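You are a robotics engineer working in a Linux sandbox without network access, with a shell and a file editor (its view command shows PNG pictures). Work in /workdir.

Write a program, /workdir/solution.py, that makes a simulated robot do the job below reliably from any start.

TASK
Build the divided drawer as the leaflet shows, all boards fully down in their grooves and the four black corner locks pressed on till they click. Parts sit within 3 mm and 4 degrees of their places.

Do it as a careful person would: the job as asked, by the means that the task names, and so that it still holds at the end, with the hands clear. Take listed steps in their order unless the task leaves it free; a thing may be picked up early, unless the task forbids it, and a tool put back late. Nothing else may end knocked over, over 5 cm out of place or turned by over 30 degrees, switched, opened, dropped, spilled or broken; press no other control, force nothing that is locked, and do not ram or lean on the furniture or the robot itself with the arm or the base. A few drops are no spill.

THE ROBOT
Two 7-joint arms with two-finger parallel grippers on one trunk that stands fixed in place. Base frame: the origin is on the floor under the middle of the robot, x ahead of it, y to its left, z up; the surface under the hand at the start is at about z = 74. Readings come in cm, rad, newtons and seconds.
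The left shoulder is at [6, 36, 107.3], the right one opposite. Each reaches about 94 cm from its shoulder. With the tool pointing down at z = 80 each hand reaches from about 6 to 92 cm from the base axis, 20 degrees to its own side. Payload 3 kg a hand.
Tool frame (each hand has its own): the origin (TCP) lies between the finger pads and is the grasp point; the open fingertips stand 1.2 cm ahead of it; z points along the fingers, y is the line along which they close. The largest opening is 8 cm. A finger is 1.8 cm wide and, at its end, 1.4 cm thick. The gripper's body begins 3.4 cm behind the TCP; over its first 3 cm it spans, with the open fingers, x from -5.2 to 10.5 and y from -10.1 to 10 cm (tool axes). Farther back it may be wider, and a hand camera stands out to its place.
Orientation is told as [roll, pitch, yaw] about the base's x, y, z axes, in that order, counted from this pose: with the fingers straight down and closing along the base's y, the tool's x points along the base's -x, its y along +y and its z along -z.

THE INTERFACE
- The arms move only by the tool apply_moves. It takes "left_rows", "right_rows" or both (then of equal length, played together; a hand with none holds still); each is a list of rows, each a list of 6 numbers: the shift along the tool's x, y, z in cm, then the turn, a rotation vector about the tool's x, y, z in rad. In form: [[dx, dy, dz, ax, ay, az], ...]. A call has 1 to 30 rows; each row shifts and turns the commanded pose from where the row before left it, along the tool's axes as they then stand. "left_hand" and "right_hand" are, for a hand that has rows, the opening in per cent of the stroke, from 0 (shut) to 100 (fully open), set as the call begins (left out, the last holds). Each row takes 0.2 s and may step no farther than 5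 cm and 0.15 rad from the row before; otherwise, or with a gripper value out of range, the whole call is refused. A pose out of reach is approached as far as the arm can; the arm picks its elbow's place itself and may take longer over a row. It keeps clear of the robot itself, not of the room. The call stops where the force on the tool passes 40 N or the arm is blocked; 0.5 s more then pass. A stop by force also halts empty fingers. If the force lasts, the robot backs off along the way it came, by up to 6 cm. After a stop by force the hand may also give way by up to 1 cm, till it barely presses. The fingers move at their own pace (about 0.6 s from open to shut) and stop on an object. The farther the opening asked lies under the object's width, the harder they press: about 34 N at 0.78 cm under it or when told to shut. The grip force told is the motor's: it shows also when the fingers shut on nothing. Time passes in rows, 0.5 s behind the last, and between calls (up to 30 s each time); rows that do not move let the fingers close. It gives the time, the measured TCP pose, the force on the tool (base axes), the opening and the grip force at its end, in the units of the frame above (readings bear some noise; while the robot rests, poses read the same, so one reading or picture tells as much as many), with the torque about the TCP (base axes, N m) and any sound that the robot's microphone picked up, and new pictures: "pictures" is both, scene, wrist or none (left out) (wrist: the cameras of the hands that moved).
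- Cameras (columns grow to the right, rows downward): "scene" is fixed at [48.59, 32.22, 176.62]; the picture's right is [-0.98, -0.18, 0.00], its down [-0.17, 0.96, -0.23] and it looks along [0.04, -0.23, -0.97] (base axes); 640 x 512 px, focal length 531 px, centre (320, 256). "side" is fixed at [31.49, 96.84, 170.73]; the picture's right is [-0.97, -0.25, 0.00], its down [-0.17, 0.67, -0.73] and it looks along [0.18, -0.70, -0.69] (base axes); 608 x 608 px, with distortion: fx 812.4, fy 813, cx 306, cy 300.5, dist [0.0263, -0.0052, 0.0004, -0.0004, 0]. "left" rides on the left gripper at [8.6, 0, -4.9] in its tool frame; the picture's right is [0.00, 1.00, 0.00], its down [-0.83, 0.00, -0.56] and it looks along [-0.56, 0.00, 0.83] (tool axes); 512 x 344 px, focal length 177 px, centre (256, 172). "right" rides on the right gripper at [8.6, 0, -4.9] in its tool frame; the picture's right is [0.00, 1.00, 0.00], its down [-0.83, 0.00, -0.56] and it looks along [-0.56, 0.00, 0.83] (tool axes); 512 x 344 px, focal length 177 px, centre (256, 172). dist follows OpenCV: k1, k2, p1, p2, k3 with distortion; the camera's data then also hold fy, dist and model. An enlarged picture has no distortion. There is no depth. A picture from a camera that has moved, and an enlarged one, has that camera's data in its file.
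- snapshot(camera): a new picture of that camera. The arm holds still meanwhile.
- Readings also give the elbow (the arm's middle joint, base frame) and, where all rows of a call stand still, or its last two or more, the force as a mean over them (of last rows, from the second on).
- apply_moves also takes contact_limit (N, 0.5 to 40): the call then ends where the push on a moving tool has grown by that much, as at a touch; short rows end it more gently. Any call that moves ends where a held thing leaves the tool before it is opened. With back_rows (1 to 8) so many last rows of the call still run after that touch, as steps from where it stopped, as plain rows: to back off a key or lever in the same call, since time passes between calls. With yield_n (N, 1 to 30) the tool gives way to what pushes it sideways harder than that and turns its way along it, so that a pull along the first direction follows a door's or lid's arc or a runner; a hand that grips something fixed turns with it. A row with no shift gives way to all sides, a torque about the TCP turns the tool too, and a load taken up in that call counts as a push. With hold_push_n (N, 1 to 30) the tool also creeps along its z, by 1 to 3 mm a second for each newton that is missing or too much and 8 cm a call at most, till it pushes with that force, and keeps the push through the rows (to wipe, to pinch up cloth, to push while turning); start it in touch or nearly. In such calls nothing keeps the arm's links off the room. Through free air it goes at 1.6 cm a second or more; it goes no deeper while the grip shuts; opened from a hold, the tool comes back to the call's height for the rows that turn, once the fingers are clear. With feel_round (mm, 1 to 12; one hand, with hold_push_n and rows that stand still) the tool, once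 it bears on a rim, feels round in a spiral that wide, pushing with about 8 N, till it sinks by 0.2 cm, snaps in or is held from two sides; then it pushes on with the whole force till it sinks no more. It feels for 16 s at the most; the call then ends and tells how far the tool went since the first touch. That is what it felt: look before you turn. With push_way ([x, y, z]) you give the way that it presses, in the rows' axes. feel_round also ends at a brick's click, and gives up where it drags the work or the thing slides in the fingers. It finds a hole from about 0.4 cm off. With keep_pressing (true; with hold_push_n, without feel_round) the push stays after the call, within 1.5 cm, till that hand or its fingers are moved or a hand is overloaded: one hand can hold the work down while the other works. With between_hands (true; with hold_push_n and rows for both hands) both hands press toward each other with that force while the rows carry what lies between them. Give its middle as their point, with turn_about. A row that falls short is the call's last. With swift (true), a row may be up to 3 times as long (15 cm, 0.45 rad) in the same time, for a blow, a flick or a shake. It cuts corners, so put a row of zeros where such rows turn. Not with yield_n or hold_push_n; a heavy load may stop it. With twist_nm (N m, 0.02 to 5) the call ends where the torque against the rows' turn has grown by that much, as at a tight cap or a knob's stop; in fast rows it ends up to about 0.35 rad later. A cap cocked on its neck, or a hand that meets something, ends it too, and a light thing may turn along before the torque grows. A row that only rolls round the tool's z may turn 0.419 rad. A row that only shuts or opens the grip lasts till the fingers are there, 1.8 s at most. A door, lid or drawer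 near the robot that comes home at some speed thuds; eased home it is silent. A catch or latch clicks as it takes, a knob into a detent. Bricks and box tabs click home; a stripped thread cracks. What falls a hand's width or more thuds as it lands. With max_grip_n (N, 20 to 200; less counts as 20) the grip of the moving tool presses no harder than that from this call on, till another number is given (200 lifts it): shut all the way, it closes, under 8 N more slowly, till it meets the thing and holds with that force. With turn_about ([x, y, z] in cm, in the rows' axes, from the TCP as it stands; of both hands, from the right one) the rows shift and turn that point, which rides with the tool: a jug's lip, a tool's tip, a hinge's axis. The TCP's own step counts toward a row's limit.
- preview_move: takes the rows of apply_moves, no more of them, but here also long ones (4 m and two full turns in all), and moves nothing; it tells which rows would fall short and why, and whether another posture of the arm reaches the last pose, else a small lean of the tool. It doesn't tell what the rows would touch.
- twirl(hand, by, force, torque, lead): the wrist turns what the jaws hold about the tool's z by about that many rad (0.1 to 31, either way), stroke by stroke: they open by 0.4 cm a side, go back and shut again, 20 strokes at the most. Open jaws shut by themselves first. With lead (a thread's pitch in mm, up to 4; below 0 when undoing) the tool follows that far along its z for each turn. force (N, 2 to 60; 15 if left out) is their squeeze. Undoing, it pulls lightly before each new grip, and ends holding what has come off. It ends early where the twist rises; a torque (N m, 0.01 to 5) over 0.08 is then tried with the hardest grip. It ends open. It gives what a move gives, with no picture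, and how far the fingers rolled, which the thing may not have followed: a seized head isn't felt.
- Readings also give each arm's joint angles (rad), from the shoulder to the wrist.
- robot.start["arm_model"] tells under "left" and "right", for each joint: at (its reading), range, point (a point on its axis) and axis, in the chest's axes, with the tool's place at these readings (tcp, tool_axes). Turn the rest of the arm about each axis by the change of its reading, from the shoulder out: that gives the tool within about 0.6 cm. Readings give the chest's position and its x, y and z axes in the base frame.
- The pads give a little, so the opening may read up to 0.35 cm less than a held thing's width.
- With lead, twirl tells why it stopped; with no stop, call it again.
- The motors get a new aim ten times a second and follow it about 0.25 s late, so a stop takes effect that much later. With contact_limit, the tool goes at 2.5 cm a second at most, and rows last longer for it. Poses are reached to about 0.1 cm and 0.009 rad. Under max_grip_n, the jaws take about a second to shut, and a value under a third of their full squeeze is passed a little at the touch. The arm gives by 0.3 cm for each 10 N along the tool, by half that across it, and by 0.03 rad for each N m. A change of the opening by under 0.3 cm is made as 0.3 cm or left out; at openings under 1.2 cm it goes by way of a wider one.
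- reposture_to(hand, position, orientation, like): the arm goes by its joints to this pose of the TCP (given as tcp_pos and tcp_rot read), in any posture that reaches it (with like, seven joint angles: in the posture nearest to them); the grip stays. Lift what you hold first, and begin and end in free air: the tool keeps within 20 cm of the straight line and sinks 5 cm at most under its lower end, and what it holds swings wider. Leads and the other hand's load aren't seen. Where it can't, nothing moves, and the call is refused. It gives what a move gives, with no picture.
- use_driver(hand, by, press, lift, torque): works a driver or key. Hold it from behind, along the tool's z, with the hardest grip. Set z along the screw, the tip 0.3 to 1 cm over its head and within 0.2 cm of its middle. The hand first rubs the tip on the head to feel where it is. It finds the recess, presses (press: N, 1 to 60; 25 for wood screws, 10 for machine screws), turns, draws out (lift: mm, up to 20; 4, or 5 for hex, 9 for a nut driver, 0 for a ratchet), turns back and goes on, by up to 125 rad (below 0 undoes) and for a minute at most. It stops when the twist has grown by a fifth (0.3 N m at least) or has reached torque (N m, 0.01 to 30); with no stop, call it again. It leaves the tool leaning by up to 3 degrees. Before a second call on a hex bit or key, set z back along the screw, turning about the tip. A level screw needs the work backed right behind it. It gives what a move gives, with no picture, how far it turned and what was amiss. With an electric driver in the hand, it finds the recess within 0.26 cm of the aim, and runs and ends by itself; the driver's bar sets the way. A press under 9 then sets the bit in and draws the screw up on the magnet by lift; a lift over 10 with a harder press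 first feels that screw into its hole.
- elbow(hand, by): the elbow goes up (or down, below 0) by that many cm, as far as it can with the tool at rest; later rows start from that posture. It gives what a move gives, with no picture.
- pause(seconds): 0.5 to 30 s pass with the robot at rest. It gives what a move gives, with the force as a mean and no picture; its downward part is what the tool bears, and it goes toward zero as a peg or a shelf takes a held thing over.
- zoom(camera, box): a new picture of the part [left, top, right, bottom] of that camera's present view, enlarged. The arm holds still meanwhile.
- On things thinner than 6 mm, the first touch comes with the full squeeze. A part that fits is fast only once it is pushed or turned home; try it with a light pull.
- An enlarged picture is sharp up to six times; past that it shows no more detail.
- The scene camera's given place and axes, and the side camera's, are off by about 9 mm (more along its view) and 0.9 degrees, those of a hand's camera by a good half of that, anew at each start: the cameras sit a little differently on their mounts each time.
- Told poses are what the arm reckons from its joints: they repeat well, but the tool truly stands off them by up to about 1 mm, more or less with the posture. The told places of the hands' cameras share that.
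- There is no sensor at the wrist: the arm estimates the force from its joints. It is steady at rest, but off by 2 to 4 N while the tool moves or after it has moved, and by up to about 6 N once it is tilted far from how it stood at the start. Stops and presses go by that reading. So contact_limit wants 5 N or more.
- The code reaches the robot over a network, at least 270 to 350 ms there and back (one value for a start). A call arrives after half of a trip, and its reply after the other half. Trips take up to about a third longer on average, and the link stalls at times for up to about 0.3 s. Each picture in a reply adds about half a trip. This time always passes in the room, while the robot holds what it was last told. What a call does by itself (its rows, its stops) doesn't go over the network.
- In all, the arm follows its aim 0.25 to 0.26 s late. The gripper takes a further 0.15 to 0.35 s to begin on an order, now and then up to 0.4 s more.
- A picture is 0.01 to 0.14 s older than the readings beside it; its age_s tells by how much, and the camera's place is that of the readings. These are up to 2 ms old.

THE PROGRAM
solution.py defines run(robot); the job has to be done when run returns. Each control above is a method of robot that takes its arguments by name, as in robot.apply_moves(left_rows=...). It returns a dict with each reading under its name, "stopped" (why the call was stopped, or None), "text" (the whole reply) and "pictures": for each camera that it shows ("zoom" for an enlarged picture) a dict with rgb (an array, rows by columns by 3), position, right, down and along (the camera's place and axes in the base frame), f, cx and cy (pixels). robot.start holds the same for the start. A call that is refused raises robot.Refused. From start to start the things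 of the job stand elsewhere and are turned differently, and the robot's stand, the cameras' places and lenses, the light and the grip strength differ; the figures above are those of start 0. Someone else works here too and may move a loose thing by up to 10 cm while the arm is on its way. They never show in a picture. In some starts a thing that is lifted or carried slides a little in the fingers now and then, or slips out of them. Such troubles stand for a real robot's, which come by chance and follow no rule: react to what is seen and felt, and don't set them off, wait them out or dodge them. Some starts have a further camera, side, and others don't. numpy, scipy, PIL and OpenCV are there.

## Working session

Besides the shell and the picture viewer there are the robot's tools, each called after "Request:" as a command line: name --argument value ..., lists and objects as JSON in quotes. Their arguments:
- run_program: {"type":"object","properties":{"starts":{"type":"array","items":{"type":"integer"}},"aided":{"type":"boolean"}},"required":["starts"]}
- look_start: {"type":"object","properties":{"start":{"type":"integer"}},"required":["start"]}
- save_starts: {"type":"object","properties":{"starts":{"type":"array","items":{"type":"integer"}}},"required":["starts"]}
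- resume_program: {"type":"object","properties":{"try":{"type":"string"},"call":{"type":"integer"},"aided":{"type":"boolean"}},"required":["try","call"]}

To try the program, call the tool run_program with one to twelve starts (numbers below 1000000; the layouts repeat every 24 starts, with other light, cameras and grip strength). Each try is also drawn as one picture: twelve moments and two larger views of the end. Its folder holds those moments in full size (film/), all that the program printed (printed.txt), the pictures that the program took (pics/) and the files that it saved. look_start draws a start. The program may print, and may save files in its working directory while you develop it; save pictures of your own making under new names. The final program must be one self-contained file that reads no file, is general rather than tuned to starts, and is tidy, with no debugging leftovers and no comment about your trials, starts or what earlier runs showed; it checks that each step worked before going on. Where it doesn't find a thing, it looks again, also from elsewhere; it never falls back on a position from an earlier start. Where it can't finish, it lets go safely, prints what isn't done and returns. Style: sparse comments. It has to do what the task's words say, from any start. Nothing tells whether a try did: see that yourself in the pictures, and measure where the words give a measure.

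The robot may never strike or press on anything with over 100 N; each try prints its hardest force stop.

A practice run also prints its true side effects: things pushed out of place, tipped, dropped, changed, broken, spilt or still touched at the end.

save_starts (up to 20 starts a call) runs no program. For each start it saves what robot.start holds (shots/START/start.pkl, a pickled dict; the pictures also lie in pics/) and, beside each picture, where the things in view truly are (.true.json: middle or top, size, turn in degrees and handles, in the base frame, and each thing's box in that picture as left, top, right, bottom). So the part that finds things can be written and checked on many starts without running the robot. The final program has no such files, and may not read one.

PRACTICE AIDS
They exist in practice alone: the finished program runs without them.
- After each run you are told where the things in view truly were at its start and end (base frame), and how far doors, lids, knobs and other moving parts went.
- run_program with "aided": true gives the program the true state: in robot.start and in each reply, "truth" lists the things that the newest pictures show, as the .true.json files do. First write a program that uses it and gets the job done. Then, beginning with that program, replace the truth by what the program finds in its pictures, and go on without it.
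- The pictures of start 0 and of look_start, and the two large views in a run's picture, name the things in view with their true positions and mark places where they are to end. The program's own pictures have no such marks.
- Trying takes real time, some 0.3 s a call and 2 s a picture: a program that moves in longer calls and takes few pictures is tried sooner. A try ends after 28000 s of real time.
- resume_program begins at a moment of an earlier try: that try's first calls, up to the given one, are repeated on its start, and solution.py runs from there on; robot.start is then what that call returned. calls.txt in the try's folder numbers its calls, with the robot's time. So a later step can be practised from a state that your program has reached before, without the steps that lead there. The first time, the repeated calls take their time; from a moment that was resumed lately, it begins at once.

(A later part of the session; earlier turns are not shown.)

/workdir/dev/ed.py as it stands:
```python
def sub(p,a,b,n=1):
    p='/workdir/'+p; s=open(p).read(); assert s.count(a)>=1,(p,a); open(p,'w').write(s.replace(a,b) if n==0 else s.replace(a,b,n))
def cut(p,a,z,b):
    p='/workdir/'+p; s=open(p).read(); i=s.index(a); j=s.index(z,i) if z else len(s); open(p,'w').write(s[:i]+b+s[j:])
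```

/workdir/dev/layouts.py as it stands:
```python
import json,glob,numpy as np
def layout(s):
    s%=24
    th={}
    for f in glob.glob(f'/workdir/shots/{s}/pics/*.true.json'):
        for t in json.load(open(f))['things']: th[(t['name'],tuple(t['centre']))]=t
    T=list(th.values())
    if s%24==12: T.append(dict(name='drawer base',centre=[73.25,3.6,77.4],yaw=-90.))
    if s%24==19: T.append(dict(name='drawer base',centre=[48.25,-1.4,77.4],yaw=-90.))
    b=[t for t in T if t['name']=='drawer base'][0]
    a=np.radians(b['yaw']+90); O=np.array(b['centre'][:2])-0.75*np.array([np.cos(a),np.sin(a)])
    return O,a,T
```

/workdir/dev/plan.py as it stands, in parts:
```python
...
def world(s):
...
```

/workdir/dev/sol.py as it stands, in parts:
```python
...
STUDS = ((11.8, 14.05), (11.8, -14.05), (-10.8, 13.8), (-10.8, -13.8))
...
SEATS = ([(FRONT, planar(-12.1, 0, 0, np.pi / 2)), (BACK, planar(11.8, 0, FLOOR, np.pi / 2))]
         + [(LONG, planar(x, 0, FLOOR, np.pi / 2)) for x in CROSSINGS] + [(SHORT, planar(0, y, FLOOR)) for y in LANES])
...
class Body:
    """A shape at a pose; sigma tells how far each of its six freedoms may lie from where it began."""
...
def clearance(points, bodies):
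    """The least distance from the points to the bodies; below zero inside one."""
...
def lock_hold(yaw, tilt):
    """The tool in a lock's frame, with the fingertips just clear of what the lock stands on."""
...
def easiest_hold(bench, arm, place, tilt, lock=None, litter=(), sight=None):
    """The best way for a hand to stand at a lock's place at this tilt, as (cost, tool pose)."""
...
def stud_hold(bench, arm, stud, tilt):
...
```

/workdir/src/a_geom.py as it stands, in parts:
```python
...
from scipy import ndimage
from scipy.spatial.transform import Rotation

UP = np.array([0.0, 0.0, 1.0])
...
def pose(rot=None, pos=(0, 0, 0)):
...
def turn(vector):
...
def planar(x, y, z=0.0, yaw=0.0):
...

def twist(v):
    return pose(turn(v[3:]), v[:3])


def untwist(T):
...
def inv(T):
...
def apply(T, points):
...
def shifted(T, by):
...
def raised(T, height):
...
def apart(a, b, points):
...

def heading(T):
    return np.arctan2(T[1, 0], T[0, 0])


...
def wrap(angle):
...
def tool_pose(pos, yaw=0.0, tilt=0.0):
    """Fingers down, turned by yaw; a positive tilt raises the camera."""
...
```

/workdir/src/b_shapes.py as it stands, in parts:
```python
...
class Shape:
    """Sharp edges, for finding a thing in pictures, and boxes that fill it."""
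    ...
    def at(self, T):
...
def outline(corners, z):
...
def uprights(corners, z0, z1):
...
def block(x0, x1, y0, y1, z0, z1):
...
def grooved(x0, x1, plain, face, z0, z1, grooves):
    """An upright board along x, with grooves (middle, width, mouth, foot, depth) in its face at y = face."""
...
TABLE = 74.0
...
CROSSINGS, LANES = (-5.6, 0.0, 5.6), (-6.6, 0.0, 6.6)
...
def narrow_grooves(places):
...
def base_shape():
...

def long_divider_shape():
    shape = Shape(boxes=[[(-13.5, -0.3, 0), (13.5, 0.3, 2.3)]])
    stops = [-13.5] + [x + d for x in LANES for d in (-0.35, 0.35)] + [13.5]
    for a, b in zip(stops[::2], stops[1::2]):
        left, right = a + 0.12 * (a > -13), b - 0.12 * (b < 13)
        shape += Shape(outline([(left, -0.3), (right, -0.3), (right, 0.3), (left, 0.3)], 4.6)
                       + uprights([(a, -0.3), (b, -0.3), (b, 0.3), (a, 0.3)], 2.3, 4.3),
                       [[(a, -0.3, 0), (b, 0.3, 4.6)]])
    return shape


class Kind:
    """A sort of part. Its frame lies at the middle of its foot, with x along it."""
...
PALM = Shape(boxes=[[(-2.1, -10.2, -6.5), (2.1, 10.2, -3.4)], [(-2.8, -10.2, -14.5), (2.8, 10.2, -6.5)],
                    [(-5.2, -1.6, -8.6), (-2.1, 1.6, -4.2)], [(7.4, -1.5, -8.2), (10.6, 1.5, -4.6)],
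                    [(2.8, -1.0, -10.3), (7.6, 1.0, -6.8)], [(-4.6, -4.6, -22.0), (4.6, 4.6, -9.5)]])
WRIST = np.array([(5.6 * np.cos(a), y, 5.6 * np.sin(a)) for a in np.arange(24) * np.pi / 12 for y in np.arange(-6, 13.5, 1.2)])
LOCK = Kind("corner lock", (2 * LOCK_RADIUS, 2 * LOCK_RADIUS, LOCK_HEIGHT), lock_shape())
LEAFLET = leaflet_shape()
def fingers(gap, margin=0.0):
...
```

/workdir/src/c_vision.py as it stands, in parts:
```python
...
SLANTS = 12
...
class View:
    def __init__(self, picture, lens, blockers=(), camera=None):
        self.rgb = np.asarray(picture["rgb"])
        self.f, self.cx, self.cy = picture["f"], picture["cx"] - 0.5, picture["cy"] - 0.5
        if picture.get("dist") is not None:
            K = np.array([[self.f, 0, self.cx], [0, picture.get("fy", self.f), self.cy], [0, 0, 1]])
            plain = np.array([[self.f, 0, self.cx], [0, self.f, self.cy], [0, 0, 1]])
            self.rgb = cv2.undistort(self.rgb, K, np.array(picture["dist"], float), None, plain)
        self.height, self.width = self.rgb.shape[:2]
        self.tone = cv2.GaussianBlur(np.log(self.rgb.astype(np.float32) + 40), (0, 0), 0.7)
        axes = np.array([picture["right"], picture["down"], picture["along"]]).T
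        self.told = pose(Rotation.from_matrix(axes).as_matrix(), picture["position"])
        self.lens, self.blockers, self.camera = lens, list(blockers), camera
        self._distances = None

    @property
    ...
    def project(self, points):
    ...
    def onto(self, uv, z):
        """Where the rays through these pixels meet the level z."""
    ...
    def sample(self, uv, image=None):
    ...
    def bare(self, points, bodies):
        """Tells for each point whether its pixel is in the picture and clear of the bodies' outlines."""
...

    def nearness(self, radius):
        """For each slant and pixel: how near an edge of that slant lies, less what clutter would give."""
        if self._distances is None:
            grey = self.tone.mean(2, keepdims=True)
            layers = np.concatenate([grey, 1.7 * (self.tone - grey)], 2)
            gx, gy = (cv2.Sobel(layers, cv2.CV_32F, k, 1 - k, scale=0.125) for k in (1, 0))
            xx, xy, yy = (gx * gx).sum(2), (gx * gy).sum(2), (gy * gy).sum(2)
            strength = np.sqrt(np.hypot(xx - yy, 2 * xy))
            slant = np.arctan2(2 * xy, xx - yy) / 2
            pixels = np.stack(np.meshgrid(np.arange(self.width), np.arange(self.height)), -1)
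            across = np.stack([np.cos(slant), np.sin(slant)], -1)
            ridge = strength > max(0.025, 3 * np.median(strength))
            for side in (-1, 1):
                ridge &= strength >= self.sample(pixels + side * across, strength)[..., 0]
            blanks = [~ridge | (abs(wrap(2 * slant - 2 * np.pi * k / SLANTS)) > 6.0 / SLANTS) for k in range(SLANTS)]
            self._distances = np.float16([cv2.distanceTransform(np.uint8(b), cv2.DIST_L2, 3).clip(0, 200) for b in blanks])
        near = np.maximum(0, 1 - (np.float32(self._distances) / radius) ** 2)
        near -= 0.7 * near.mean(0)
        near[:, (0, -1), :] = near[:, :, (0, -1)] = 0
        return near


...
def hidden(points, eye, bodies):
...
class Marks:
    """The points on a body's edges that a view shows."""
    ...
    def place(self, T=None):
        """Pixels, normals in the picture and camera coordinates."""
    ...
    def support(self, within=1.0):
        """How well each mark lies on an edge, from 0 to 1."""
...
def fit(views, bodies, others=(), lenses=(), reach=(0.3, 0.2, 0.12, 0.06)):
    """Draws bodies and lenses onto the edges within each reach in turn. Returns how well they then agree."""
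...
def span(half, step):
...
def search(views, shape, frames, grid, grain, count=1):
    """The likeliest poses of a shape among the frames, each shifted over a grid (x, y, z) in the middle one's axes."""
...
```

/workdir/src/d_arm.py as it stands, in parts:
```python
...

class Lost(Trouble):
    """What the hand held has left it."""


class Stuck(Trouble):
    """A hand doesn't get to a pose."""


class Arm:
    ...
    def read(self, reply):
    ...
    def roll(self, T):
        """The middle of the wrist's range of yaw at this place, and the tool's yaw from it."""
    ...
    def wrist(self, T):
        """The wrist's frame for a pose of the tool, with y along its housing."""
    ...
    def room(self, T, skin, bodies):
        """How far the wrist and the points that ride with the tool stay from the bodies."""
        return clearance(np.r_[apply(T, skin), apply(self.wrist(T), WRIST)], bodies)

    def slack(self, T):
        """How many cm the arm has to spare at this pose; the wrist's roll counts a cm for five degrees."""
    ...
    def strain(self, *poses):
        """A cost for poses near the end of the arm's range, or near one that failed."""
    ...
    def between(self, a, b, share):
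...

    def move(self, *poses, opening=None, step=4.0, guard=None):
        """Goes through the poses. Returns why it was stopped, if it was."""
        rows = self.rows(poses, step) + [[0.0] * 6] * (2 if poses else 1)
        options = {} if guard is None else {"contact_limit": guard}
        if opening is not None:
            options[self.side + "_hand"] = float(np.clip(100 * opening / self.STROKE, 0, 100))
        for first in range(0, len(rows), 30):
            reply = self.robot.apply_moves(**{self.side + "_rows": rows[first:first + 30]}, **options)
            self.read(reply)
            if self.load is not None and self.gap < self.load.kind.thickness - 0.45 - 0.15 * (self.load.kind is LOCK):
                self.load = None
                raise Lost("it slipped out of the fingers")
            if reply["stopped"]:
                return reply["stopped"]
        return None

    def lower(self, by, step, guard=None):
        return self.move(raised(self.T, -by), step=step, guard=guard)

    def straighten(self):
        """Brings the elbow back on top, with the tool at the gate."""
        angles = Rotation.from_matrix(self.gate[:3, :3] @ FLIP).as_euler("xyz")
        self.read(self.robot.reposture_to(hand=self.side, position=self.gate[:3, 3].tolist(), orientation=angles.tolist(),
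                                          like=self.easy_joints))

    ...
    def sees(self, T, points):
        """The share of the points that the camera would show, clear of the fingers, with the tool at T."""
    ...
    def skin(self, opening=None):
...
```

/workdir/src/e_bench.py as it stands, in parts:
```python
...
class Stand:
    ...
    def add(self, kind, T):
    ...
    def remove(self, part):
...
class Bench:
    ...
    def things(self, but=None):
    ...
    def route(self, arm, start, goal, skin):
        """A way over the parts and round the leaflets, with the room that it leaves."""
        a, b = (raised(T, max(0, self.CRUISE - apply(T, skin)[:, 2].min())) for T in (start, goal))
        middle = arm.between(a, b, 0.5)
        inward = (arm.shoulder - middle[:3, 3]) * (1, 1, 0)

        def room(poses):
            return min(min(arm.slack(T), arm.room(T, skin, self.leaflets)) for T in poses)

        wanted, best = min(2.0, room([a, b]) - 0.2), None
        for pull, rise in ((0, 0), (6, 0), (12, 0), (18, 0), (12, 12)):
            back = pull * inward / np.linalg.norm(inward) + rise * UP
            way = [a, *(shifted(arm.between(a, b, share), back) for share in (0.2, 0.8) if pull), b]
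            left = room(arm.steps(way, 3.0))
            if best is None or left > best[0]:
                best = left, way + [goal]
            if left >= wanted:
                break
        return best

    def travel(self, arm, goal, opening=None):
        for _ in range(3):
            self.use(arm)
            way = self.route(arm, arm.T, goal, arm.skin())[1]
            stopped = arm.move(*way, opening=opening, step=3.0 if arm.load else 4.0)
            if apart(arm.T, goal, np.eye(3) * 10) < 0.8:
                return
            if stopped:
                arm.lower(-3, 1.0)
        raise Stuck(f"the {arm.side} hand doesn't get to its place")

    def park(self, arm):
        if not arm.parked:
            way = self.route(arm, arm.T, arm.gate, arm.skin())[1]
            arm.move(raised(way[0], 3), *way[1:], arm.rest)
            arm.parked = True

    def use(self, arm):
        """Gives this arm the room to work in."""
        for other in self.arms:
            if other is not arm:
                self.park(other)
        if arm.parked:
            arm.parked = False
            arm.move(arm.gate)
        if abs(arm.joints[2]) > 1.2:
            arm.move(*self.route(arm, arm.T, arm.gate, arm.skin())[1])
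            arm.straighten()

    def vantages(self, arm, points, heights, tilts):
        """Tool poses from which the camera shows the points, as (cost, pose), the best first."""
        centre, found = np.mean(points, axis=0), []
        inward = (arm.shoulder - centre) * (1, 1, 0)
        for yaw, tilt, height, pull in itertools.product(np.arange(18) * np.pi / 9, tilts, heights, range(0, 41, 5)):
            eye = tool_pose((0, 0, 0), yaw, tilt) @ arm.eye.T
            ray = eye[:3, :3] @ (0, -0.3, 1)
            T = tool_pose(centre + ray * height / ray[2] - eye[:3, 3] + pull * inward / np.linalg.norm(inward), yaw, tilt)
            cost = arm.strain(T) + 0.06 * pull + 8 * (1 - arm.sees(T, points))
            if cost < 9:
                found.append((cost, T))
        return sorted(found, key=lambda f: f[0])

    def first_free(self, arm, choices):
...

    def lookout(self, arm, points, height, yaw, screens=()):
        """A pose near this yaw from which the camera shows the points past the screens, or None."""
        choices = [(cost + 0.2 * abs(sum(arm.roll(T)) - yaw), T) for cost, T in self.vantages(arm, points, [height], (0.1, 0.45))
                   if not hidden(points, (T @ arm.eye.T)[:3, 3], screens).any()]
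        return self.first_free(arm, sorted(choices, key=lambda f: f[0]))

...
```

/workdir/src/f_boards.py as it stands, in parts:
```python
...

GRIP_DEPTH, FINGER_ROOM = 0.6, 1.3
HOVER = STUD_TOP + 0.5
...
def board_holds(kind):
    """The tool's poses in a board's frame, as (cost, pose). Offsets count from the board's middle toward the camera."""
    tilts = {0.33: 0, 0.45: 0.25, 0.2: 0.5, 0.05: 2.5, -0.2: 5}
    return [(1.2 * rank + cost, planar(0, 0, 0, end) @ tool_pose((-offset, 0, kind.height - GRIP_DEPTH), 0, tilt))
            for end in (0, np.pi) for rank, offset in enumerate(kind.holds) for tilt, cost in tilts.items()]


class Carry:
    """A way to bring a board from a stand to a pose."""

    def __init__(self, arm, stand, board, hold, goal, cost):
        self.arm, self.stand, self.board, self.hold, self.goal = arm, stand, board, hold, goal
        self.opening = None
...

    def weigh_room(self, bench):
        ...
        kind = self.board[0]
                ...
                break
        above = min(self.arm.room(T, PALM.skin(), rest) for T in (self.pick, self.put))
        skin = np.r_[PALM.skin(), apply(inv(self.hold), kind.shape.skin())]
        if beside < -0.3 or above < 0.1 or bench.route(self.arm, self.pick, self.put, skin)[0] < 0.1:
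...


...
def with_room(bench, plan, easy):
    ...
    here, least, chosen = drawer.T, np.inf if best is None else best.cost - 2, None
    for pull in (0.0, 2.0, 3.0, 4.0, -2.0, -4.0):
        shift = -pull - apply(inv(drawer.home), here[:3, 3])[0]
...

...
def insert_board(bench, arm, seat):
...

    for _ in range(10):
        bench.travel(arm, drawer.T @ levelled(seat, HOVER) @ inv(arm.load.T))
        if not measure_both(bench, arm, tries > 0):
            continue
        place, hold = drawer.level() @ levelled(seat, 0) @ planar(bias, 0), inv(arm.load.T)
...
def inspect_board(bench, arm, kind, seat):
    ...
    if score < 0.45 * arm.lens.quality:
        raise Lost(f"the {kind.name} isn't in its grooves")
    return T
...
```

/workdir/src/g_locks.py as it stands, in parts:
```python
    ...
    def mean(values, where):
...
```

```bash
cd /workdir; cp -r src dev/src_021; cat > /tmp/e.py <<'EOF'
exec(open('/workdir/dev/ed.py').read())
sub('src/b_shapes.py','''LOCK = Kind("corner lock"''','''TRUNK = Shape(boxes=[[(-150, -150, 50), (150, 150, TABLE)]]
              + [[(6 - a, y - b, 50), (6 + a, y + b, 116)] for y in (-36, 36) for a, b in ((12, 6), (9.5, 9.5), (6, 12))])
LOCK = Kind("corner lock"''')
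sub('src/d_arm.py','''        """How far the wrist and the points that ride with the tool stay from the bodies."""
        return clearance(np.r_[apply(T, skin), apply(self.wrist(T), WRIST)], bodies)''','''        """How far the wrist and the points that ride with the tool stay from the bodies, the table and the trunk."""
        return clearance(np.r_[apply(T, skin), apply(self.wrist(T), WRIST)], [*bodies, Body(TRUNK, np.eye(4))])''')
sub('src/d_arm.py','''class Lost(Trouble):
    """What the hand held has left it."""
''','''class Lost(Trouble):
    """A part isn't where it should be. T is the pose at which it was last known."""

    def __init__(self, kind, T):
        super().__init__(f"the {kind.name} got lost")
        self.kind, self.T = kind, T
''')
sub('src/d_arm.py','''                self.load = None
                raise Lost("it slipped out of the fingers")''','''                load, self.load = self.load, None
                raise Lost(load.kind, self.T @ load.T)''')
cut('src/d_arm.py','    def move(self','    def lower','''    def reaches(self, *poses):
        reply = self.robot.preview_move(**{self.side + "_rows": self.rows(poses, 10.0)[:30]})
        return self.side + " hand would fall short" not in reply

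    def move(self, *poses, opening=None, step=4.0, guard=None, **options):
        """Goes through the poses. Returns why it was stopped, if it was."""
        rows = self.rows(poses, step) + [[0.0] * 6] * (2 if poses else 1)
        if guard is not None:
            options["contact_limit"] = guard
        if opening is not None:
            options[self.side + "_hand"] = float(np.clip(100 * opening / self.STROKE, 0, 100))
        for first in range(0, len(rows), 30):
            reply = self.robot.apply_moves(**{self.side + "_rows": rows[first:first + 30]}, **options)
            self.read(reply)
            if self.load is not None and self.gap < self.load.kind.thickness - 0.45 - 0.15 * (self.load.kind is LOCK):
                load, self.load = self.load, None
                raise Lost(load.kind, self.T @ load.T)
            if reply["stopped"]:
                return reply["stopped"]
        return None

''')
cut('src/e_bench.py','    def travel(self','    def park','''    def travel(self, arm, goal, opening=None):
        for attempt in range(3):
            self.use(arm)
            way = self.route(arm, arm.T, goal, arm.skin())[1]
            stopped = arm.move(*way, opening=opening, step=3.0 if arm.load else 4.0)
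            if apart(arm.T, goal, np.eye(3) * 10) < 0.8 and (attempt or not arm.twisted()):
                return
            if stopped:
                arm.lower(-3, 1.0)
        raise Stuck(f"the {arm.side} hand doesn't get to its place")

''')
cut('src/e_bench.py','''        if arm.parked:
            arm.parked = False''','    def vantages','''        if arm.parked or arm.twisted():
            arm.move(*([arm.gate] if arm.parked else self.route(arm, arm.T, arm.gate, arm.skin())[1]))
            arm.parked = False
            arm.straighten()

''')
sub('src/d_arm.py','''    def straighten(self):''','''    def twisted(self):
        return abs(self.joints[2]) > 1.2

    def straighten(self):''')
sub('src/e_bench.py','''        middle = arm.between(a, b, 0.5)
''','''        middle = arm.between(a, b, 0.5)
        dip = max(0, self.CRUISE - apply(middle, skin)[:, 2].min())
        a, b = raised(a, dip), raised(b, dip)
''')
sub('src/e_bench.py','''    def lookout(self''','''    def viewpoint(self, arm, eye, points):
        """A pose that brings the camera as near to eye as the arm can and shows the points, or None."""
        inward, choices = (arm.shoulder - eye) * (1, 1, 0), []
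        for yaw, tilt, pull in itertools.product(np.arange(18) * np.pi / 9, (0.1, 0.45), range(0, 25, 4)):
            T = tool_pose(eye + pull * inward / np.linalg.norm(inward), yaw, tilt)
            T = shifted(T, T[:3, 3] - (T @ arm.eye.T)[:3, 3])
            cost = arm.strain(T) + 0.25 * pull + 8 * (1 - arm.sees(T, points)) + 0.3 * abs(sum(arm.roll(T)) - sum(arm.roll(arm.T)))
            if cost < 11:
                choices.append((cost, T))
        return self.first_free(arm, sorted(choices, key=lambda c: c[0]))

    def lookout(self''')
sub('src/f_boards.py','GRIP_DEPTH, FINGER_ROOM = 0.6, 1.3','FINGER_ROOM = 1.3')
cut('src/f_boards.py','    tilts = {0.33','class Carry','''    tilts, depths = {0.33: 0, 0.45: 0.25, 0.2: 0.4, 0.05: 2.5, -0.2: 5}, {1.5: 0, 1.05: 0.4, 0.6: 1.0}
    return [(1.2 * rank + tilts[tilt] + depths[depth], planar(0, 0, 0, end) @ tool_pose((-offset, 0, kind.height - depth), 0, tilt))
            for end in (0, np.pi) for rank, offset in enumerate(kind.holds) for tilt in tilts for depth in depths]


''')
sub('src/f_boards.py','''        above = min(self.arm.room(T, PALM.skin(), rest) for T in (self.pick, self.put))
''','''        beside = min(beside, clearance(apply(self.put, fingers(kind.thickness + FINGER_ROOM).skin()), rest))
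        above = min(self.arm.room(T, PALM.skin(), rest) for T in (self.pick, self.put))
''')
sub('src/f_boards.py','''        raise Lost(f"the {kind.name} isn't in its grooves")''','''        raise Lost(kind, drawer.T @ seat)''')
sub('src/g_locks.py','''        for _ in range(10):
            if "snap" in arm.sounds or arm.force[2] > 35 or arm.lower(0.25, 0.15):
                break
''','''        if arm.T[2, 3] > goal[2, 3] + 0.4:  # it rests on the stud's top
            arm.move(hold_push_n=25, feel_round=5, push_way=(-arm.T[2, :3]).tolist())
        for _ in range(10):
            if "snap" in arm.sounds or arm.T[2, 3] > goal[2, 3] + 0.4 or arm.force[2] > 35 or arm.lower(0.25, 0.15):
                break
''')
EOF
python3 /tmp/e.py; dev/build.sh hook.py; (time python3 dev/plan.py "range(0,12)") > /tmp/p1 2>&1 & python3 dev/plan.py "range(12,24)" > /tmp/p2 2>&1; wait; cat /tmp/p1 /tmp/p2 | cut -c1-200 | grep -i "fail\|slide\|relay\|real\|error"
```

```text
1768 solution.py
    r[21, -25]>3 t0.20(10.9,5.6) c1 r[-19, -21]>0 t0.35(6.6,16.5) c1 r[-11, -37]>1 t0.20(18.4,22.4) c0 FAIL [[-18.0, -6.0]] [(-10.8, 13.8)] 68
    r[-16, -32]>3 t0.20(20.8,10.5) c1 r[17, -24]>1 t0.20(10.6,20.6) c0 r[18, -8]>2 t0.20(15.2,5.2) c1 SLIDE-4.0 r[-21, -2]>0 t0.20(3.6,22.2) c3 58
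    r[-12, -36]>3 t0.20(18.3,5.6) c1 r[-16, -24]>1 t0.20(8.3,22.7) c0 r[16, -34]>0 t0.20(13.7,22.8) c1 SLIDE-4.0 r[-21, -9]>2 t0.35(5.4,15.5) c2 59
    l[-18, -25]>1 t0.20(5.6,5.2) c1 r[-19, -36]>0 t0.72(5.7,4.0) c3 r[0, -35]>2 t0.45(2.2,10.6) c3 SLIDE2.0 l[24, -17]>3 t0.60(0.4,5.8) c15 36
real	7m49.915s
12 l4.9/0.33(6) SLIDE4.0 l-3.3/0.20(2) l4.7/0.20(13) l4.7/0.20(10) r4.7/0.05(3) r3.3/0.33(7) r3.3/0.33(6) r3.3/0.33(4)
22 l4.9/0.33(8) SLIDE4.0 r-3.3/0.45(3) r4.7/0.20(10) l4.7/0.20(5) r-2.8/0.45(3) r3.3/0.33(7) r3.3/0.33(8) r3.3/0.20(7)
```

```bash
cd /workdir; cat /tmp/p1 | cut -c1-190 | head -12; python3 - <<'EOF'
exec(open('dev/vt.py').read())
for s in range(24):
    O,a,T=layout(s)
    for t in T:
        if t['name']=='corner lock' and t['centre'][0]<36: print(s,O.round(0),round(np.degrees(a)),t['centre'])
EOF
```

```text
0 l4.9/0.33(6) l4.9/0.33(7) l4.7/0.20(19) l4.7/0.20(8) l4.7/0.20(11) l3.3/0.33(7) l3.3/0.45(5) l3.3/0.20(9)
    l[-17, -25]>1 t0.20(11.9,4.7) c1 r[19, -32]>0 t0.35(8.7,4.9) c2 r[8, -36]>2 t0.20(24.0,12.6) c1 r[17, -17]>3 t0.00(12.4,15.7) c3 45
1 l4.9/0.33(6) l4.9/0.33(4) l4.7/0.20(20) l4.7/0.20(15) l4.7/0.20(5) r3.3/0.33(12) r3.3/0.33(8) r3.3/0.20(7)
    r[-18, -27]>1 t0.20(16.2,4.7) c1 r[11, -35]>0 t0.60(9.2,3.3) c4 r[18, -21]>2 t0.20(5.0,6.9) c1 r[22, -15]>3 t0.45(4.4,14.3) c2 18
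2 l4.9/0.33(7) l4.9/0.33(8) l4.7/0.20(20) l4.7/0.20(9) l4.7/0.20(10) l3.3/0.20(5) l3.3/0.33(5) l3.3/0.20(8)
    l[-18, -24]>1 t0.20(13.0,4.8) c1 r[15, -24]>0 t0.35(11.7,4.9) c2 r[19, -31]>2 t0.20(10.9,12.6) c0 r[21, -26]>3 t0.20(7.1,13.2) c1 20
3 l4.9/0.33(5) r4.9/0.33(16) r4.7/0.20(9) r4.7/0.20(12) r4.7/0.20(13) r3.3/0.33(17) r3.3/0.33(18) r3.3/0.20(16)
    r[21, -25]>3 t0.20(10.9,5.6) c1 r[-19, -21]>0 t0.35(6.6,16.5) c1 r[-11, -37]>1 t0.20(18.4,22.4) c0 FAIL [[-18.0, -6.0]] [(-10.8, 13.8)] 68
4 r-3.3/0.33(6) r4.9/0.33(19) r4.7/0.20(7) r4.7/0.20(14) r4.7/0.20(7) r3.3/0.33(19) r3.3/0.33(17) r3.3/0.20(14)
    r[-16, -32]>3 t0.20(20.8,10.5) c1 r[17, -24]>1 t0.20(10.6,20.6) c0 r[18, -8]>2 t0.20(15.2,5.2) c1 SLIDE-4.0 r[-21, -2]>0 t0.20(3.6,22.2) c3 58
5 l4.9/0.33(9) l4.9/0.33(7) l4.7/0.20(19) l4.7/0.20(18) l4.7/0.20(6) r3.3/0.33(19) r3.3/0.33(18) r3.3/0.20(16)
    r[17, -22]>0 t0.20(11.6,5.4) c0 r[-18, -32]>1 t0.35(6.6,12.5) c1 r[-17, -2]>3 t0.20(11.1,7.5) c1 r[-15, -11]>2 t0.20(7.4,20.9) c1 68
0 [53.  4.] 0 [35.9, -21.5, 74.6]
2 [53.  4.] 0 [34.7, -20.8, 74.6]
3 [ 48. -31.] 0 [28.4, -52.4, 74.6]
3 [ 48. -31.] 0 [29.4, -37.1, 74.6]
4 [ 47. -41.] 0 [31.5, -73.5, 74.6]
4 [ 47. -41.] 0 [30.6, -43.9, 74.6]
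5 [52. -6.] 0 [35.1, -8.7, 74.6]
5 [52. -6.] 0 [34.6, -38.2, 74.6]
6 [ 48. -31.] 0 [30.2, -40.3, 74.6]
6 [ 48. -31.] 0 [35.4, -67.2, 74.6]
6 [ 48. -31.] 0 [31.9, -55.6, 74.6]
7 [48. -1.] 0 [31.9, -31.5, 74.6]
7 [48. -1.] 0 [31.2, -25.9, 74.6]
7 [48. -1.] 0 [31.7, -36.4, 74.6]
9 [ 47. -31.] 0 [30.5, -57.9, 74.6]
13 [53.  4.] 0 [34.2, -26.1, 74.6]
14 [47. -1.] 0 [28.1, -19.1, 74.6]
14 [47. -1.] 0 [31.0, -10.7, 74.6]
14 [47. -1.] 0 [31.5, -33.5, 74.6]
14 [47. -1.] 0 [29.9, -24.0, 74.6]
16 [47. -1.] 0 [30.4, -7.2, 74.6]
16 [47. -1.] 0 [31.1, -18.3, 74.6]
18 [ 53. -36.] 0 [33.0, -55.3, 74.6]
18 [ 53. -36.] 0 [34.6, -32.1, 74.6]
19 [48. -1.] 0 [29.8, -32.6, 74.6]
```

```bash
cd /workdir; grep -h "PLAN lock\|take_lock\|press_lock" runs/017_start3/trace.txt runs/016_start3/trace.txt | cut -c1-200 | tail -14; cat > /tmp/t.py <<'EOF'
import sys; sys.argv=['x']
exec(open('/workdir/dev/plan.py').read())
b=world(3)
for h in b.holders:
    for p in list(h.parts): h.remove(p)
for k,s in SEATS: b.drawer.add(k,s)
for xy in ((29.4,-37.1),(30.6,-43.9)):
  for arm in b.arms:
    for tilt in (-0.2,0,0.2,0.45,0.65,0.8):
        o=[]
        for yaw in np.arange(60)*np.pi/30:
            T=planar(*xy,74)@lock_hold(yaw,tilt)
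            sl=min(arm.slack(T),arm.slack(raised(T,6)))
            pts=np.r_[apply(T,PALM.skin()),apply(arm.wrist(T),WRIST)]
            r1=clearance(pts,b.things()); r2=clearance(pts,[Body(TRUNK,np.eye(4))])
            o.append((round(min(sl,r1,r2),1),round(sl,1),round(r1,1),round(r2,1),round(np.degrees(yaw))))
        print(xy,arm.side,tilt,[tuple(map(float,x)) for x in sorted(o)[-2:]])
EOF
python3 /tmp/t.py
```

```text
(29.4, -37.1) left -0.2 [(-1.2, 2.1, -0.0, -1.2, 186.0), (-1.2, 3.7, -0.9, -1.2, 210.0)]
(29.4, -37.1) left 0 [(-3.4, 3.0, 0.3, -3.4, 186.0), (-3.4, 3.0, 0.4, -3.4, 180.0)]
(29.4, -37.1) left 0.2 [(-1.2, 2.1, -0.9, -1.2, 6.0), (-1.2, 3.7, -0.9, -1.2, 30.0)]
(29.4, -37.1) left 0.45 [(-0.9, 4.1, -0.9, 1.8, 30.0), (-0.8, -0.5, -0.8, 3.2, 0.0)]
(29.4, -37.1) left 0.65 [(-0.9, 4.1, -0.9, 1.9, 36.0), (-0.8, 0.1, -0.8, -0.7, 84.0)]
(29.4, -37.1) left 0.8 [(-0.8, 1.4, -0.7, -0.8, 90.0), (-0.8, 2.8, -0.8, -0.6, 96.0)]
(29.4, -37.1) right -0.2 [(-0.5, -0.5, -0.3, 1.2, 174.0), (-0.5, -0.5, -0.2, 1.3, 180.0)]
(29.4, -37.1) right 0 [(-4.4, -4.4, 0.3, -3.1, 186.0), (-4.4, -4.4, 0.4, -3.1, 180.0)]
(29.4, -37.1) right 0.2 [(-0.8, -0.8, -0.8, 0.6, 336.0), (-0.7, -0.6, -0.7, 1.0, 348.0)]
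(29.4, -37.1) right 0.45 [(-0.8, 1.1, -0.8, 1.6, 60.0), (-0.8, 5.2, -0.8, 3.2, 0.0)]
(29.4, -37.1) right 0.65 [(-0.8, 9.9, -0.8, 1.9, 0.0), (-0.7, 0.2, -0.7, -0.3, 270.0)]
(29.4, -37.1) right 0.8 [(-0.7, 1.1, -0.7, -0.2, 90.0), (-0.7, 2.3, -0.7, 0.8, 270.0)]
(30.6, -43.9) left -0.2 [(-2.2, -2.2, -0.5, -1.9, 222.0), (-2.2, -1.9, -0.8, -2.2, 228.0)]
(30.6, -43.9) left 0 [(-4.2, -3.7, 0.7, -4.2, 192.0), (-4.2, -3.7, 0.7, -4.2, 198.0)]
(30.6, -43.9) left 0.2 [(-2.2, -2.2, -0.9, -1.9, 42.0), (-2.2, -1.9, -0.9, -2.2, 48.0)]
(30.6, -43.9) left 0.45 [(-0.9, -0.1, -0.9, 0.5, 48.0), (-0.8, -0.5, -0.8, -0.4, 54.0)]
(30.6, -43.9) left 0.65 [(-0.9, 0.0, -0.9, 1.7, 54.0), (-0.9, 0.9, -0.9, 1.9, 48.0)]
(30.6, -43.9) left 0.8 [(-0.9, 0.4, -0.9, 0.8, 54.0), (-0.9, 1.3, -0.9, 0.8, 48.0)]
(30.6, -43.9) right -0.2 [(-0.3, 0.7, -0.3, 2.4, 192.0), (-0.3, 1.5, -0.3, 2.5, 186.0)]
(30.6, -43.9) right 0 [(-2.2, -2.2, 0.7, -1.4, 192.0), (-2.2, -2.2, 0.7, -1.4, 198.0)]
(30.6, -43.9) right 0.2 [(-0.6, 1.5, -0.6, 2.5, 6.0), (-0.6, 1.7, -0.6, 2.6, 0.0)]
(30.6, -43.9) right 0.45 [(-0.6, 2.1, -0.6, 2.4, 270.0), (-0.5, 1.3, -0.5, 1.4, 264.0)]
(30.6, -43.9) right 0.65 [(-0.4, 1.6, -0.4, 1.3, 252.0), (0.0, 0.4, 0.1, 0.0, 246.0)]
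(30.6, -43.9) right 0.8 [(0.2, 3.5, 0.2, 0.8, 252.0), (0.6, 2.1, 0.6, 0.6, 246.0)]
```

```bash
cd /workdir; cat > /tmp/t.py <<'EOF'
import sys; sys.argv=['x']
exec(open('/workdir/dev/plan.py').read())
b=world(3)
for h in b.holders:
    for p in list(h.parts): h.remove(p)
for k,s in SEATS: b.drawer.add(k,s)
print([apply(inv(b.drawer.T),x.T[:3,3]) for x in b.things()])
for pull in (0,-2,-4):
    b.drawer.T=b.drawer.home@planar(-pull,0)
    print(pull,[round(clearance(apply(b.drawer.T,b.drawer.shape.skin()),[x]),2) for x in b.things(b.drawer)])
    arm=b.arms[1]
    for tilt in (0.2,0.35,0.45,0.55,0.65):
        t=time.time(); print(tilt,easiest_hold(b,arm,np.array((29.4,-37.1,74)),tilt)[0],stud_hold(b,arm,STUDS[2],tilt)[0],round(time.time()-t,2))
EOF
python3 /tmp/t.py; grep -h "PLAN lock\|take_lock\|press_lock" runs/*_start3/trace.txt runs/*_start6/trace.txt | cut -c1-200 | tail
```

```text
[array([0., 0., 0.]), array([-3.55, 24.3 ,  0.  ]), array([ -1.05, -25.2 ,   0.  ]), array([27.733,  5.587,  0.   ])]
0 [np.float64(0.6), np.float64(2.28), np.float64(3.77)]
0.2 inf 0.4497456141697086 0.02
0.35 inf 0.29672999425631613 0.2
0.45 inf 0.22603305255962933 0.25
0.55 inf 0.0016348884057808988 0.27
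0.65 inf 0.0013724988020171304 0.3
-2 [np.float64(0.6), np.float64(2.15), np.float64(1.77)]
0.2 inf 0.45266658350943917 0.02
0.35 inf 0.2988534437101921 0.16
0.45 inf 0.22302129349979333 0.2
0.55 inf 0.004775574628022206 0.23
0.65 inf 0.0017746283403105247 0.27
-4 [np.float64(0.6), np.float64(2.15), np.float64(-0.22)]
0.2 inf 0.45535710359370873 0.01
0.35 1.2156758431760206 0.301628306935254 0.02
0.45 1.667608863719438 0.22422959043188256 0.12
0.55 inf 0.007713272362287605 0.19
0.65 inf 0.004729130984160435 0.23
```

```bash
cd /workdir; git mv 2>/dev/null; mv src/g_locks.py src/h_locks.py; mv src/h_run.py src/i_run.py; cat > /tmp/e.py <<'EOF'
exec(open('/workdir/dev/ed.py').read())
sub('src/f_boards.py','(0.0, 2.0, 3.0, 4.0, -2.0, -4.0)','(0.0, 2.0, 3.0, 4.0, -2.0, -3.3, -4.2)')
sub('src/a_geom.py','from scipy.spatial.transform','from scipy.spatial import cKDTree\nfrom scipy.spatial.transform')
sub('src/a_geom.py','''def twist(v):''','''def rolled(angle, height):
    """A turn about a line along x at this height."""
    return planar(0, 0, height) @ pose(turn([angle, 0, 0])) @ planar(0, 0, -height)


def twist(v):''')
cut('src/b_shapes.py','def long_divider_shape','SEATS = ','''def notched(half, places):
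    """The upper half of a divider with notches, and the lower half."""
    upper = Shape(boxes=[[(-half, -0.3, 0), (half, 0.3, 2.3)]])
    stops = [-half] + [x + d for x in places for d in (-0.35, 0.35)] + [half]
    for a, b in zip(stops[::2], stops[1::2]):
        left, right = a + 0.12 * (a > -half), b - 0.12 * (b < half)
        upper += Shape(outline([(left, -0.3), (right, -0.3), (right, 0.3), (left, 0.3)], 4.6)
                       + uprights([(a, -0.3), (b, -0.3), (b, 0.3), (a, 0.3)], 2.3, 4.3),
                       [[(a, -0.3, 0), (b, 0.3, 4.6)]])
    return upper, Shape(block(-half, half, -0.3, 0.3, 2.3, 0).edges)


def foot(length, thickness):
    return Shape(block(-length / 2, length / 2, -thickness / 2, thickness / 2, 0, 0).edges[:4])


class Kind:
    """A sort of part. Its frame lies at the middle of its foot, with x along it.

    shape has the edges that show while it stands among others, whole has them all.
    """

    def __init__(self, name, size, shape, whole=None, holds=(), reversible=False):
        self.name, self.shape, self.holds, self.reversible = name, shape, holds, reversible
        self.length, self.thickness, self.height = size
        self.whole = whole or shape + foot(self.length, self.thickness)


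BASE = base_shape()
FRONT = Kind("front", (31.2, 1.8, 6.2), grooved(
    -15.6, 15.6, 0.9, -0.9, 0, 6.2, narrow_grooves(LANES) + [(x, 0.6, 0.6, 1.25, 0.95) for x in (-13.8, 13.8)])
    + Shape(boxes=[[(-0.9, 0.9, 2.2), (0.9, 2.8, 4.0)]]), holds=(4.9, -3.3, -4.9))
BACK = Kind("back", (27.0, 1.2, 5.4), grooved(-13.5, 13.5, -0.6, 0.6, 0, 5.4, narrow_grooves(LANES)),
            holds=(4.9, -3.3, -4.9))
LONG = Kind("long divider", (27.0, 0.6, 4.6), notched(13.5, LANES)[0], sum(notched(13.5, LANES), Shape()),
            (4.7, -2.8, -4.7), True)
SHORT = Kind("short divider", (23.0, 0.6, 4.6), block(-11.5, 11.5, -0.3, 0.3, 0, 4.6),
             sum(notched(11.5, CROSSINGS), Shape()).at(rolled(np.pi, 2.3)), (3.3, 2.0, -2.8), True)

''')
cut('src/c_vision.py','    def nearness','        near = np.maximum','''    def ridges(self):
        """The pixels on edges, as rows of (column, row, slant of the normal, weight)."""
        if self._ridges is None:
            grey = self.tone.mean(2, keepdims=True)
            layers = np.concatenate([grey, 1.7 * (self.tone - grey)], 2)
            gx, gy = (cv2.Sobel(layers, cv2.CV_32F, k, 1 - k, scale=0.125) for k in (1, 0))
            xx, xy, yy = (gx * gx).sum(2), (gx * gy).sum(2), (gy * gy).sum(2)
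            strength = np.sqrt(np.hypot(xx - yy, 2 * xy))
            slant = np.arctan2(2 * xy, xx - yy) / 2
            pixels = np.stack(np.meshgrid(np.arange(self.width), np.arange(self.height)), -1)
            across = np.stack([np.cos(slant), np.sin(slant)], -1)
            ridge = strength > max(0.025, 3 * np.median(strength))
            for side in (-1, 1):
                ridge &= strength >= self.sample(pixels + side * across, strength)[..., 0]
            self._ridges = np.c_[pixels[ridge], slant[ridge], (strength / (strength + 0.03))[ridge]]
        return self._ridges

    def only(self, keep):
        """The same view with some of its ridges."""
        view = copy.copy(self)
        view._ridges, view._distances = self.ridges()[keep], None
        return view

    def nearness(self, radius):
        """For each slant and pixel: how near an edge of that slant lies, less what clutter would give."""
        if self._distances is None:
            blanks = np.ones((SLANTS, self.height, self.width), np.uint8)
            u, v, slant, _ = self.ridges().T
            for k, blank in enumerate(blanks):
                blank[np.int32(v), np.int32(u)] = abs(wrap(2 * slant - 2 * np.pi * k / SLANTS)) > 6.0 / SLANTS
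            self._distances = np.float16([cv2.distanceTransform(b, cv2.DIST_L2, 3).clip(0, 200) for b in blanks])
''')
sub('src/c_vision.py','        self._distances = None\n','        self._ridges = self._distances = None\n')
EOF
python3 /tmp/e.py
cat > src/g_fallen.py <<'EOF'
# ---------------------------------------------------------------- finding a board that fell

class Clue:
    """A view, set against the known bodies: which of their edges it shows, and which straight edges besides."""

    ANGLES, REACH = 360, 700

    def __init__(self, view, known, screens, centre, radius):
        self.view, self.eye = view, view.T[:3, 3]
        marks = [m for m in (Marks(view, b, [o for o in known if o is not b], 2.5) for b in known) if len(m)]
        uv, self.normals = (np.concatenate([np.full((1, 2), -9.0)] + [m.place()[k] for m in marks]) for k in (0, 1))
        self.tree = cKDTree(uv)
        self.points = np.concatenate([np.zeros((0, 3))] + [apply(m.body.T, m.points) for m in marks])
        self.support = np.concatenate([np.zeros(0)] + [m.support() for m in marks])

        pixels, (slant, weight) = view.ridges()[:, :2], view.ridges()[:, 2:].T
        spots = view.onto(pixels, centre[2])
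        keep = ((np.linalg.norm(spots - centre, axis=1) < radius) & view.bare(spots, screens)
                & ~self.explains(pixels, np.c_[np.cos(slant), np.sin(slant)]))
        self.rest = view.only(keep)

        bins = (np.rint(slant[keep] * self.ANGLES / np.pi).astype(int)[:, None] + np.arange(-14, 15)) % self.ANGLES
        u, v = (pixels[keep] - (view.cx, view.cy)).T[..., None]
        offsets = np.rint(u * np.cos(bins * np.pi / self.ANGLES) + v * np.sin(bins * np.pi / self.ANGLES)).astype(int)
        length = weight[keep] * view.project(spots[keep])[1][:, 2] / view.f / np.maximum(abs(np.cos(slant)), abs(np.sin(slant)))[keep]
        self.lines = np.zeros((self.ANGLES, 2 * self.REACH), np.float32)
        np.add.at(self.lines, (bins, offsets + self.REACH), length[:, None])
        self.lines = ndimage.correlate1d(self.lines, [0.7, 1, 0.7])
        self.blurred = ndimage.maximum_filter(self.lines, 3)

    def explains(self, uv, normals):
        distance, nearest = self.tree.query(uv)
        return (distance < 2.2) & (abs((normals * self.normals[nearest]).sum(1)) > 0.96)

    def planes(self, count):
        """The normals of the planes through the eye and the longest straight edges."""
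        peaks = np.argwhere((self.lines >= ndimage.maximum_filter(self.lines, (9, 5))) & (self.lines > 3))
        angle, offset = peaks[np.argsort(-self.lines[tuple(peaks.T)])[:count]].T
        angle = angle * np.pi / self.ANGLES
        return unit(np.c_[np.cos(angle), np.sin(angle), (self.REACH - offset) / self.view.f]) @ self.view.T[:3, :3].T

    def length_on(self, points, directions):
        """How many cm of unexplained edge lie on each line."""
        n = np.cross(points - self.eye, directions) @ self.view.T[:3, :3]
        bins = np.rint(np.arctan2(n[..., 1], n[..., 0]) * self.ANGLES / np.pi).astype(int)
        offset = -self.view.f * n[..., 2] / np.hypot(n[..., 0], n[..., 1]) * (1 - 2 * (bins // self.ANGLES % 2))
        return self.blurred[bins % self.ANGLES, np.clip(np.rint(offset).astype(int) + self.REACH, 0, 2 * self.REACH - 1)]

    def evidence(self, body, known):
        """How much better the picture is explained with the body than without it."""
        m, gain = Marks(self.view, body, known), 0.0
        if len(m):
            gain = ((m.support() - 0.35) * ~self.explains(*m.place()[:2])).sum()
        return gain - (self.support - 0.35)[hidden(self.points, self.eye, [body])].sum() / 2


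def distinct(scores, places, gap, count):
    """The indices of the best scores whose places (sets of points) lie apart."""
    chosen, scores = [], np.array(scores, float)
    while len(chosen) < count and len(scores) and scores.max() > 0:
        chosen.append(scores.argmax())
        scores[np.linalg.norm(places - places[chosen[-1]], axis=-1).max(-1) < gap] = 0
    return chosen


def long_edges(clues, kind, last, radius):
    """Lines in space on which several views show an edge, as points near the last pose and directions."""
    centre, points, directions = last[:3, 3] * (1, 1, 0) + UP * (TABLE + 3), [], []
    for a, b in itertools.combinations(clues, 2):
        first, second = (n.reshape(-1, 3) for n in np.broadcast_arrays(a.planes(30)[:, None], b.planes(30)[None]))
        d = np.cross(first, second)
        first, second, d = (x[np.linalg.norm(d, axis=1) > 0.17] for x in (first, second, d))
        p = np.linalg.solve(np.stack([first, second, d], 1), np.c_[first @ a.eye, second @ b.eye, d @ centre][..., None])[..., 0]
        points.append(p)
        directions.append(unit(d) * np.where(d @ last[:3, 0] < 0, -1, 1)[:, None])
    p, d = np.concatenate(points), np.concatenate(directions)
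    near = (np.linalg.norm(p - centre, axis=1) < radius) & (abs(p[:, 2] - TABLE - 6) < 6.5) & (abs(d[:, 2]) < 0.7)
    scores = near * sum(np.minimum(clue.length_on(p, d), kind.length) for clue in clues)
    best = distinct(scores, np.stack([p - 10 * d, p + 10 * d], 1), 0.3, 60)
    return p[best], d[best]


def sections(clues, kind, points, directions):
    """Poses of a board that has one of the lines for an edge and further edges where the views show some."""
    angles = np.arange(120) * np.pi / 60
    line, angle, side = (x.ravel() for x in np.meshgrid(np.arange(len(points)), angles, (-1, 1)))
    x = directions[line]
    level = unit(np.cross(UP, x))
    y = level * np.cos(angle)[:, None] + np.cross(x, level) * np.sin(angle)[:, None]
    z = np.cross(x, y)
    middle = points[line] + y * side[:, None] * kind.thickness / 2 + z * kind.height / 2
    scores = np.zeros(len(x))
    for clue, j, k in itertools.product(clues, (-1, 1), (-1, 1)):
        edge = middle + y * j * kind.thickness / 2 + z * k * kind.height / 2
        sight = unit(clue.eye - edge)
        faces = np.c_[j * (sight * y).sum(1) * kind.height, k * (sight * z).sum(1) * kind.thickness]
        clear = np.where(faces.min(1) < 0, faces.max(1) > 0, np.minimum(1, faces.min(1) / 0.4))
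        scores += clear * (edge[:, 2] > TABLE - 0.4) * (np.minimum(clue.length_on(edge, x), kind.length) - 4)
    scores *= middle[:, 2] - (abs(y[:, 2]) * kind.thickness + abs(z[:, 2]) * kind.height) / 2 > TABLE - 0.6
    upper = z * np.where(z @ (0.3, 0.2, 1) < 0, -1, 1)[:, None] * kind.height / 2
    best = distinct(scores, np.stack([middle + s * 10 * x + t * upper for s in (-1, 1) for t in (-1, 1)], 1), 0.7, 24)
    return [pose(np.c_[x[i], y[i], z[i]], middle[i] - z[i] * kind.height / 2) for i in best]


def fallen_pose(views, kind, known, screens, last, guesses, radius):
    """The likeliest pose of a board near where it was last, and the evidence for it in each view."""
    centre = last[:3, 3] * (1, 1, 0) + UP * (TABLE + 3)
    clues = [Clue(view, known, screens, centre, radius + kind.length / 2) for view in views]
    flat = pose(turn([np.pi / 2, 0, 0]))
    lying, rests = kind.whole.at(flat), [clue.rest for clue in clues]
    for T in sections(clues, kind, *long_edges(clues, kind, last, radius)):
        for frame in (T, T @ rolled(np.pi, kind.height / 2)):
            guesses = guesses + [search(rests, lying, [frame @ inv(flat)], (span(radius, 0.25), [0], [0]), 0.25)[0] @ flat]
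    best = (-np.inf, last)
    for guess in guesses:
        if clearance(apply(guess, kind.whole.skin()), known) > -0.7:
            body = Body(kind.whole, guess, [0.5, 0.3, 0.3, 0.1, 0.03, 0.03])
            fit(views, [body], known)
            room = clearance(apply(body.T, kind.whole.skin()), known + [Body(TRUNK, np.eye(4))])
            score = np.mean([clue.evidence(body, known) for clue in clues])
            score -= 40 * max(0, abs(room) - 0.2) + 2 * np.linalg.norm(untwist(inv(last) @ body.T)[3:])
            DEBUG.append((score, room, body.T, guess))
            best = max(best, (score, body.T), key=lambda b: b[0])
    return best


DEBUG = []


EOF
python3 - <<'EOF'
exec(open('/workdir/dev/ed.py').read())
sub('src/a_geom.py','''def heading(T):''','''def unit(vectors):
    return vectors / (np.linalg.norm(vectors, axis=-1, keepdims=True) + 1e-9)


def heading(T):''')
EOF
dev/build.sh hook.py; grep -A12 SLIPPED runs/021_start*/trace.txt | grep "SLIPPED\|slip$" | cut -c10-150 | awk '/SLIPPED/{printf "\n%s ",$0; next}{printf "%s ",$1}' | sed 's/start[0-9]*\/trace.txt-//g'
```

```text
1933 solution.py

start1/trace.txt:[61 39] SLIPPED long divider board at [59.136  7.016 82.551] from [65.555 23.625 74.558] [64 [67 [69 [71 
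start11/trace.txt:[64 41] SLIPPED long divider board at [45.749 27.708 77.077] from [45.822 27.694 74.59 ] [67 [69 [71 [73 
start11/trace.txt:[181 57] SLIPPED short divider board at [79.193 -7.283 77.077] from [79.16  -7.319 74.589] [184 [187 [190 [193 
start13/trace.txt:[23 33] SLIPPED front board at [56.288 31.928 82.64 ] from [57.584 34.053 74.622] [26 [28 [30 [33 
start13/trace.txt:[42 34] SLIPPED front board at [40.354  3.43  81.57 ] from [57.563 33.996 74.597] [45 [47 [49 [52 
start14/trace.txt:[32 37] SLIPPED front board at [43.893 14.423 82.6  ] from [53.096 29.341 74.546] [35 [37 [39 [41 
start15/trace.txt:[72 42] SLIPPED long divider board at [56.935  3.532 79.049] from [58.782 23.015 74.512] [75 [77 [79 [82 
start6/trace.txt:[82 46] SLIPPED long divider board at [ 41.984 -31.242  76.843] from [ 47.383 -51.081  74.531] [85 [87 [89 [91 
start8/trace.txt:[164 53] SLIPPED short divider board at [ 75.926 -13.494  82.583] from [ 78.285 -16.535  74.696] [167 [170 [172 [174 
```

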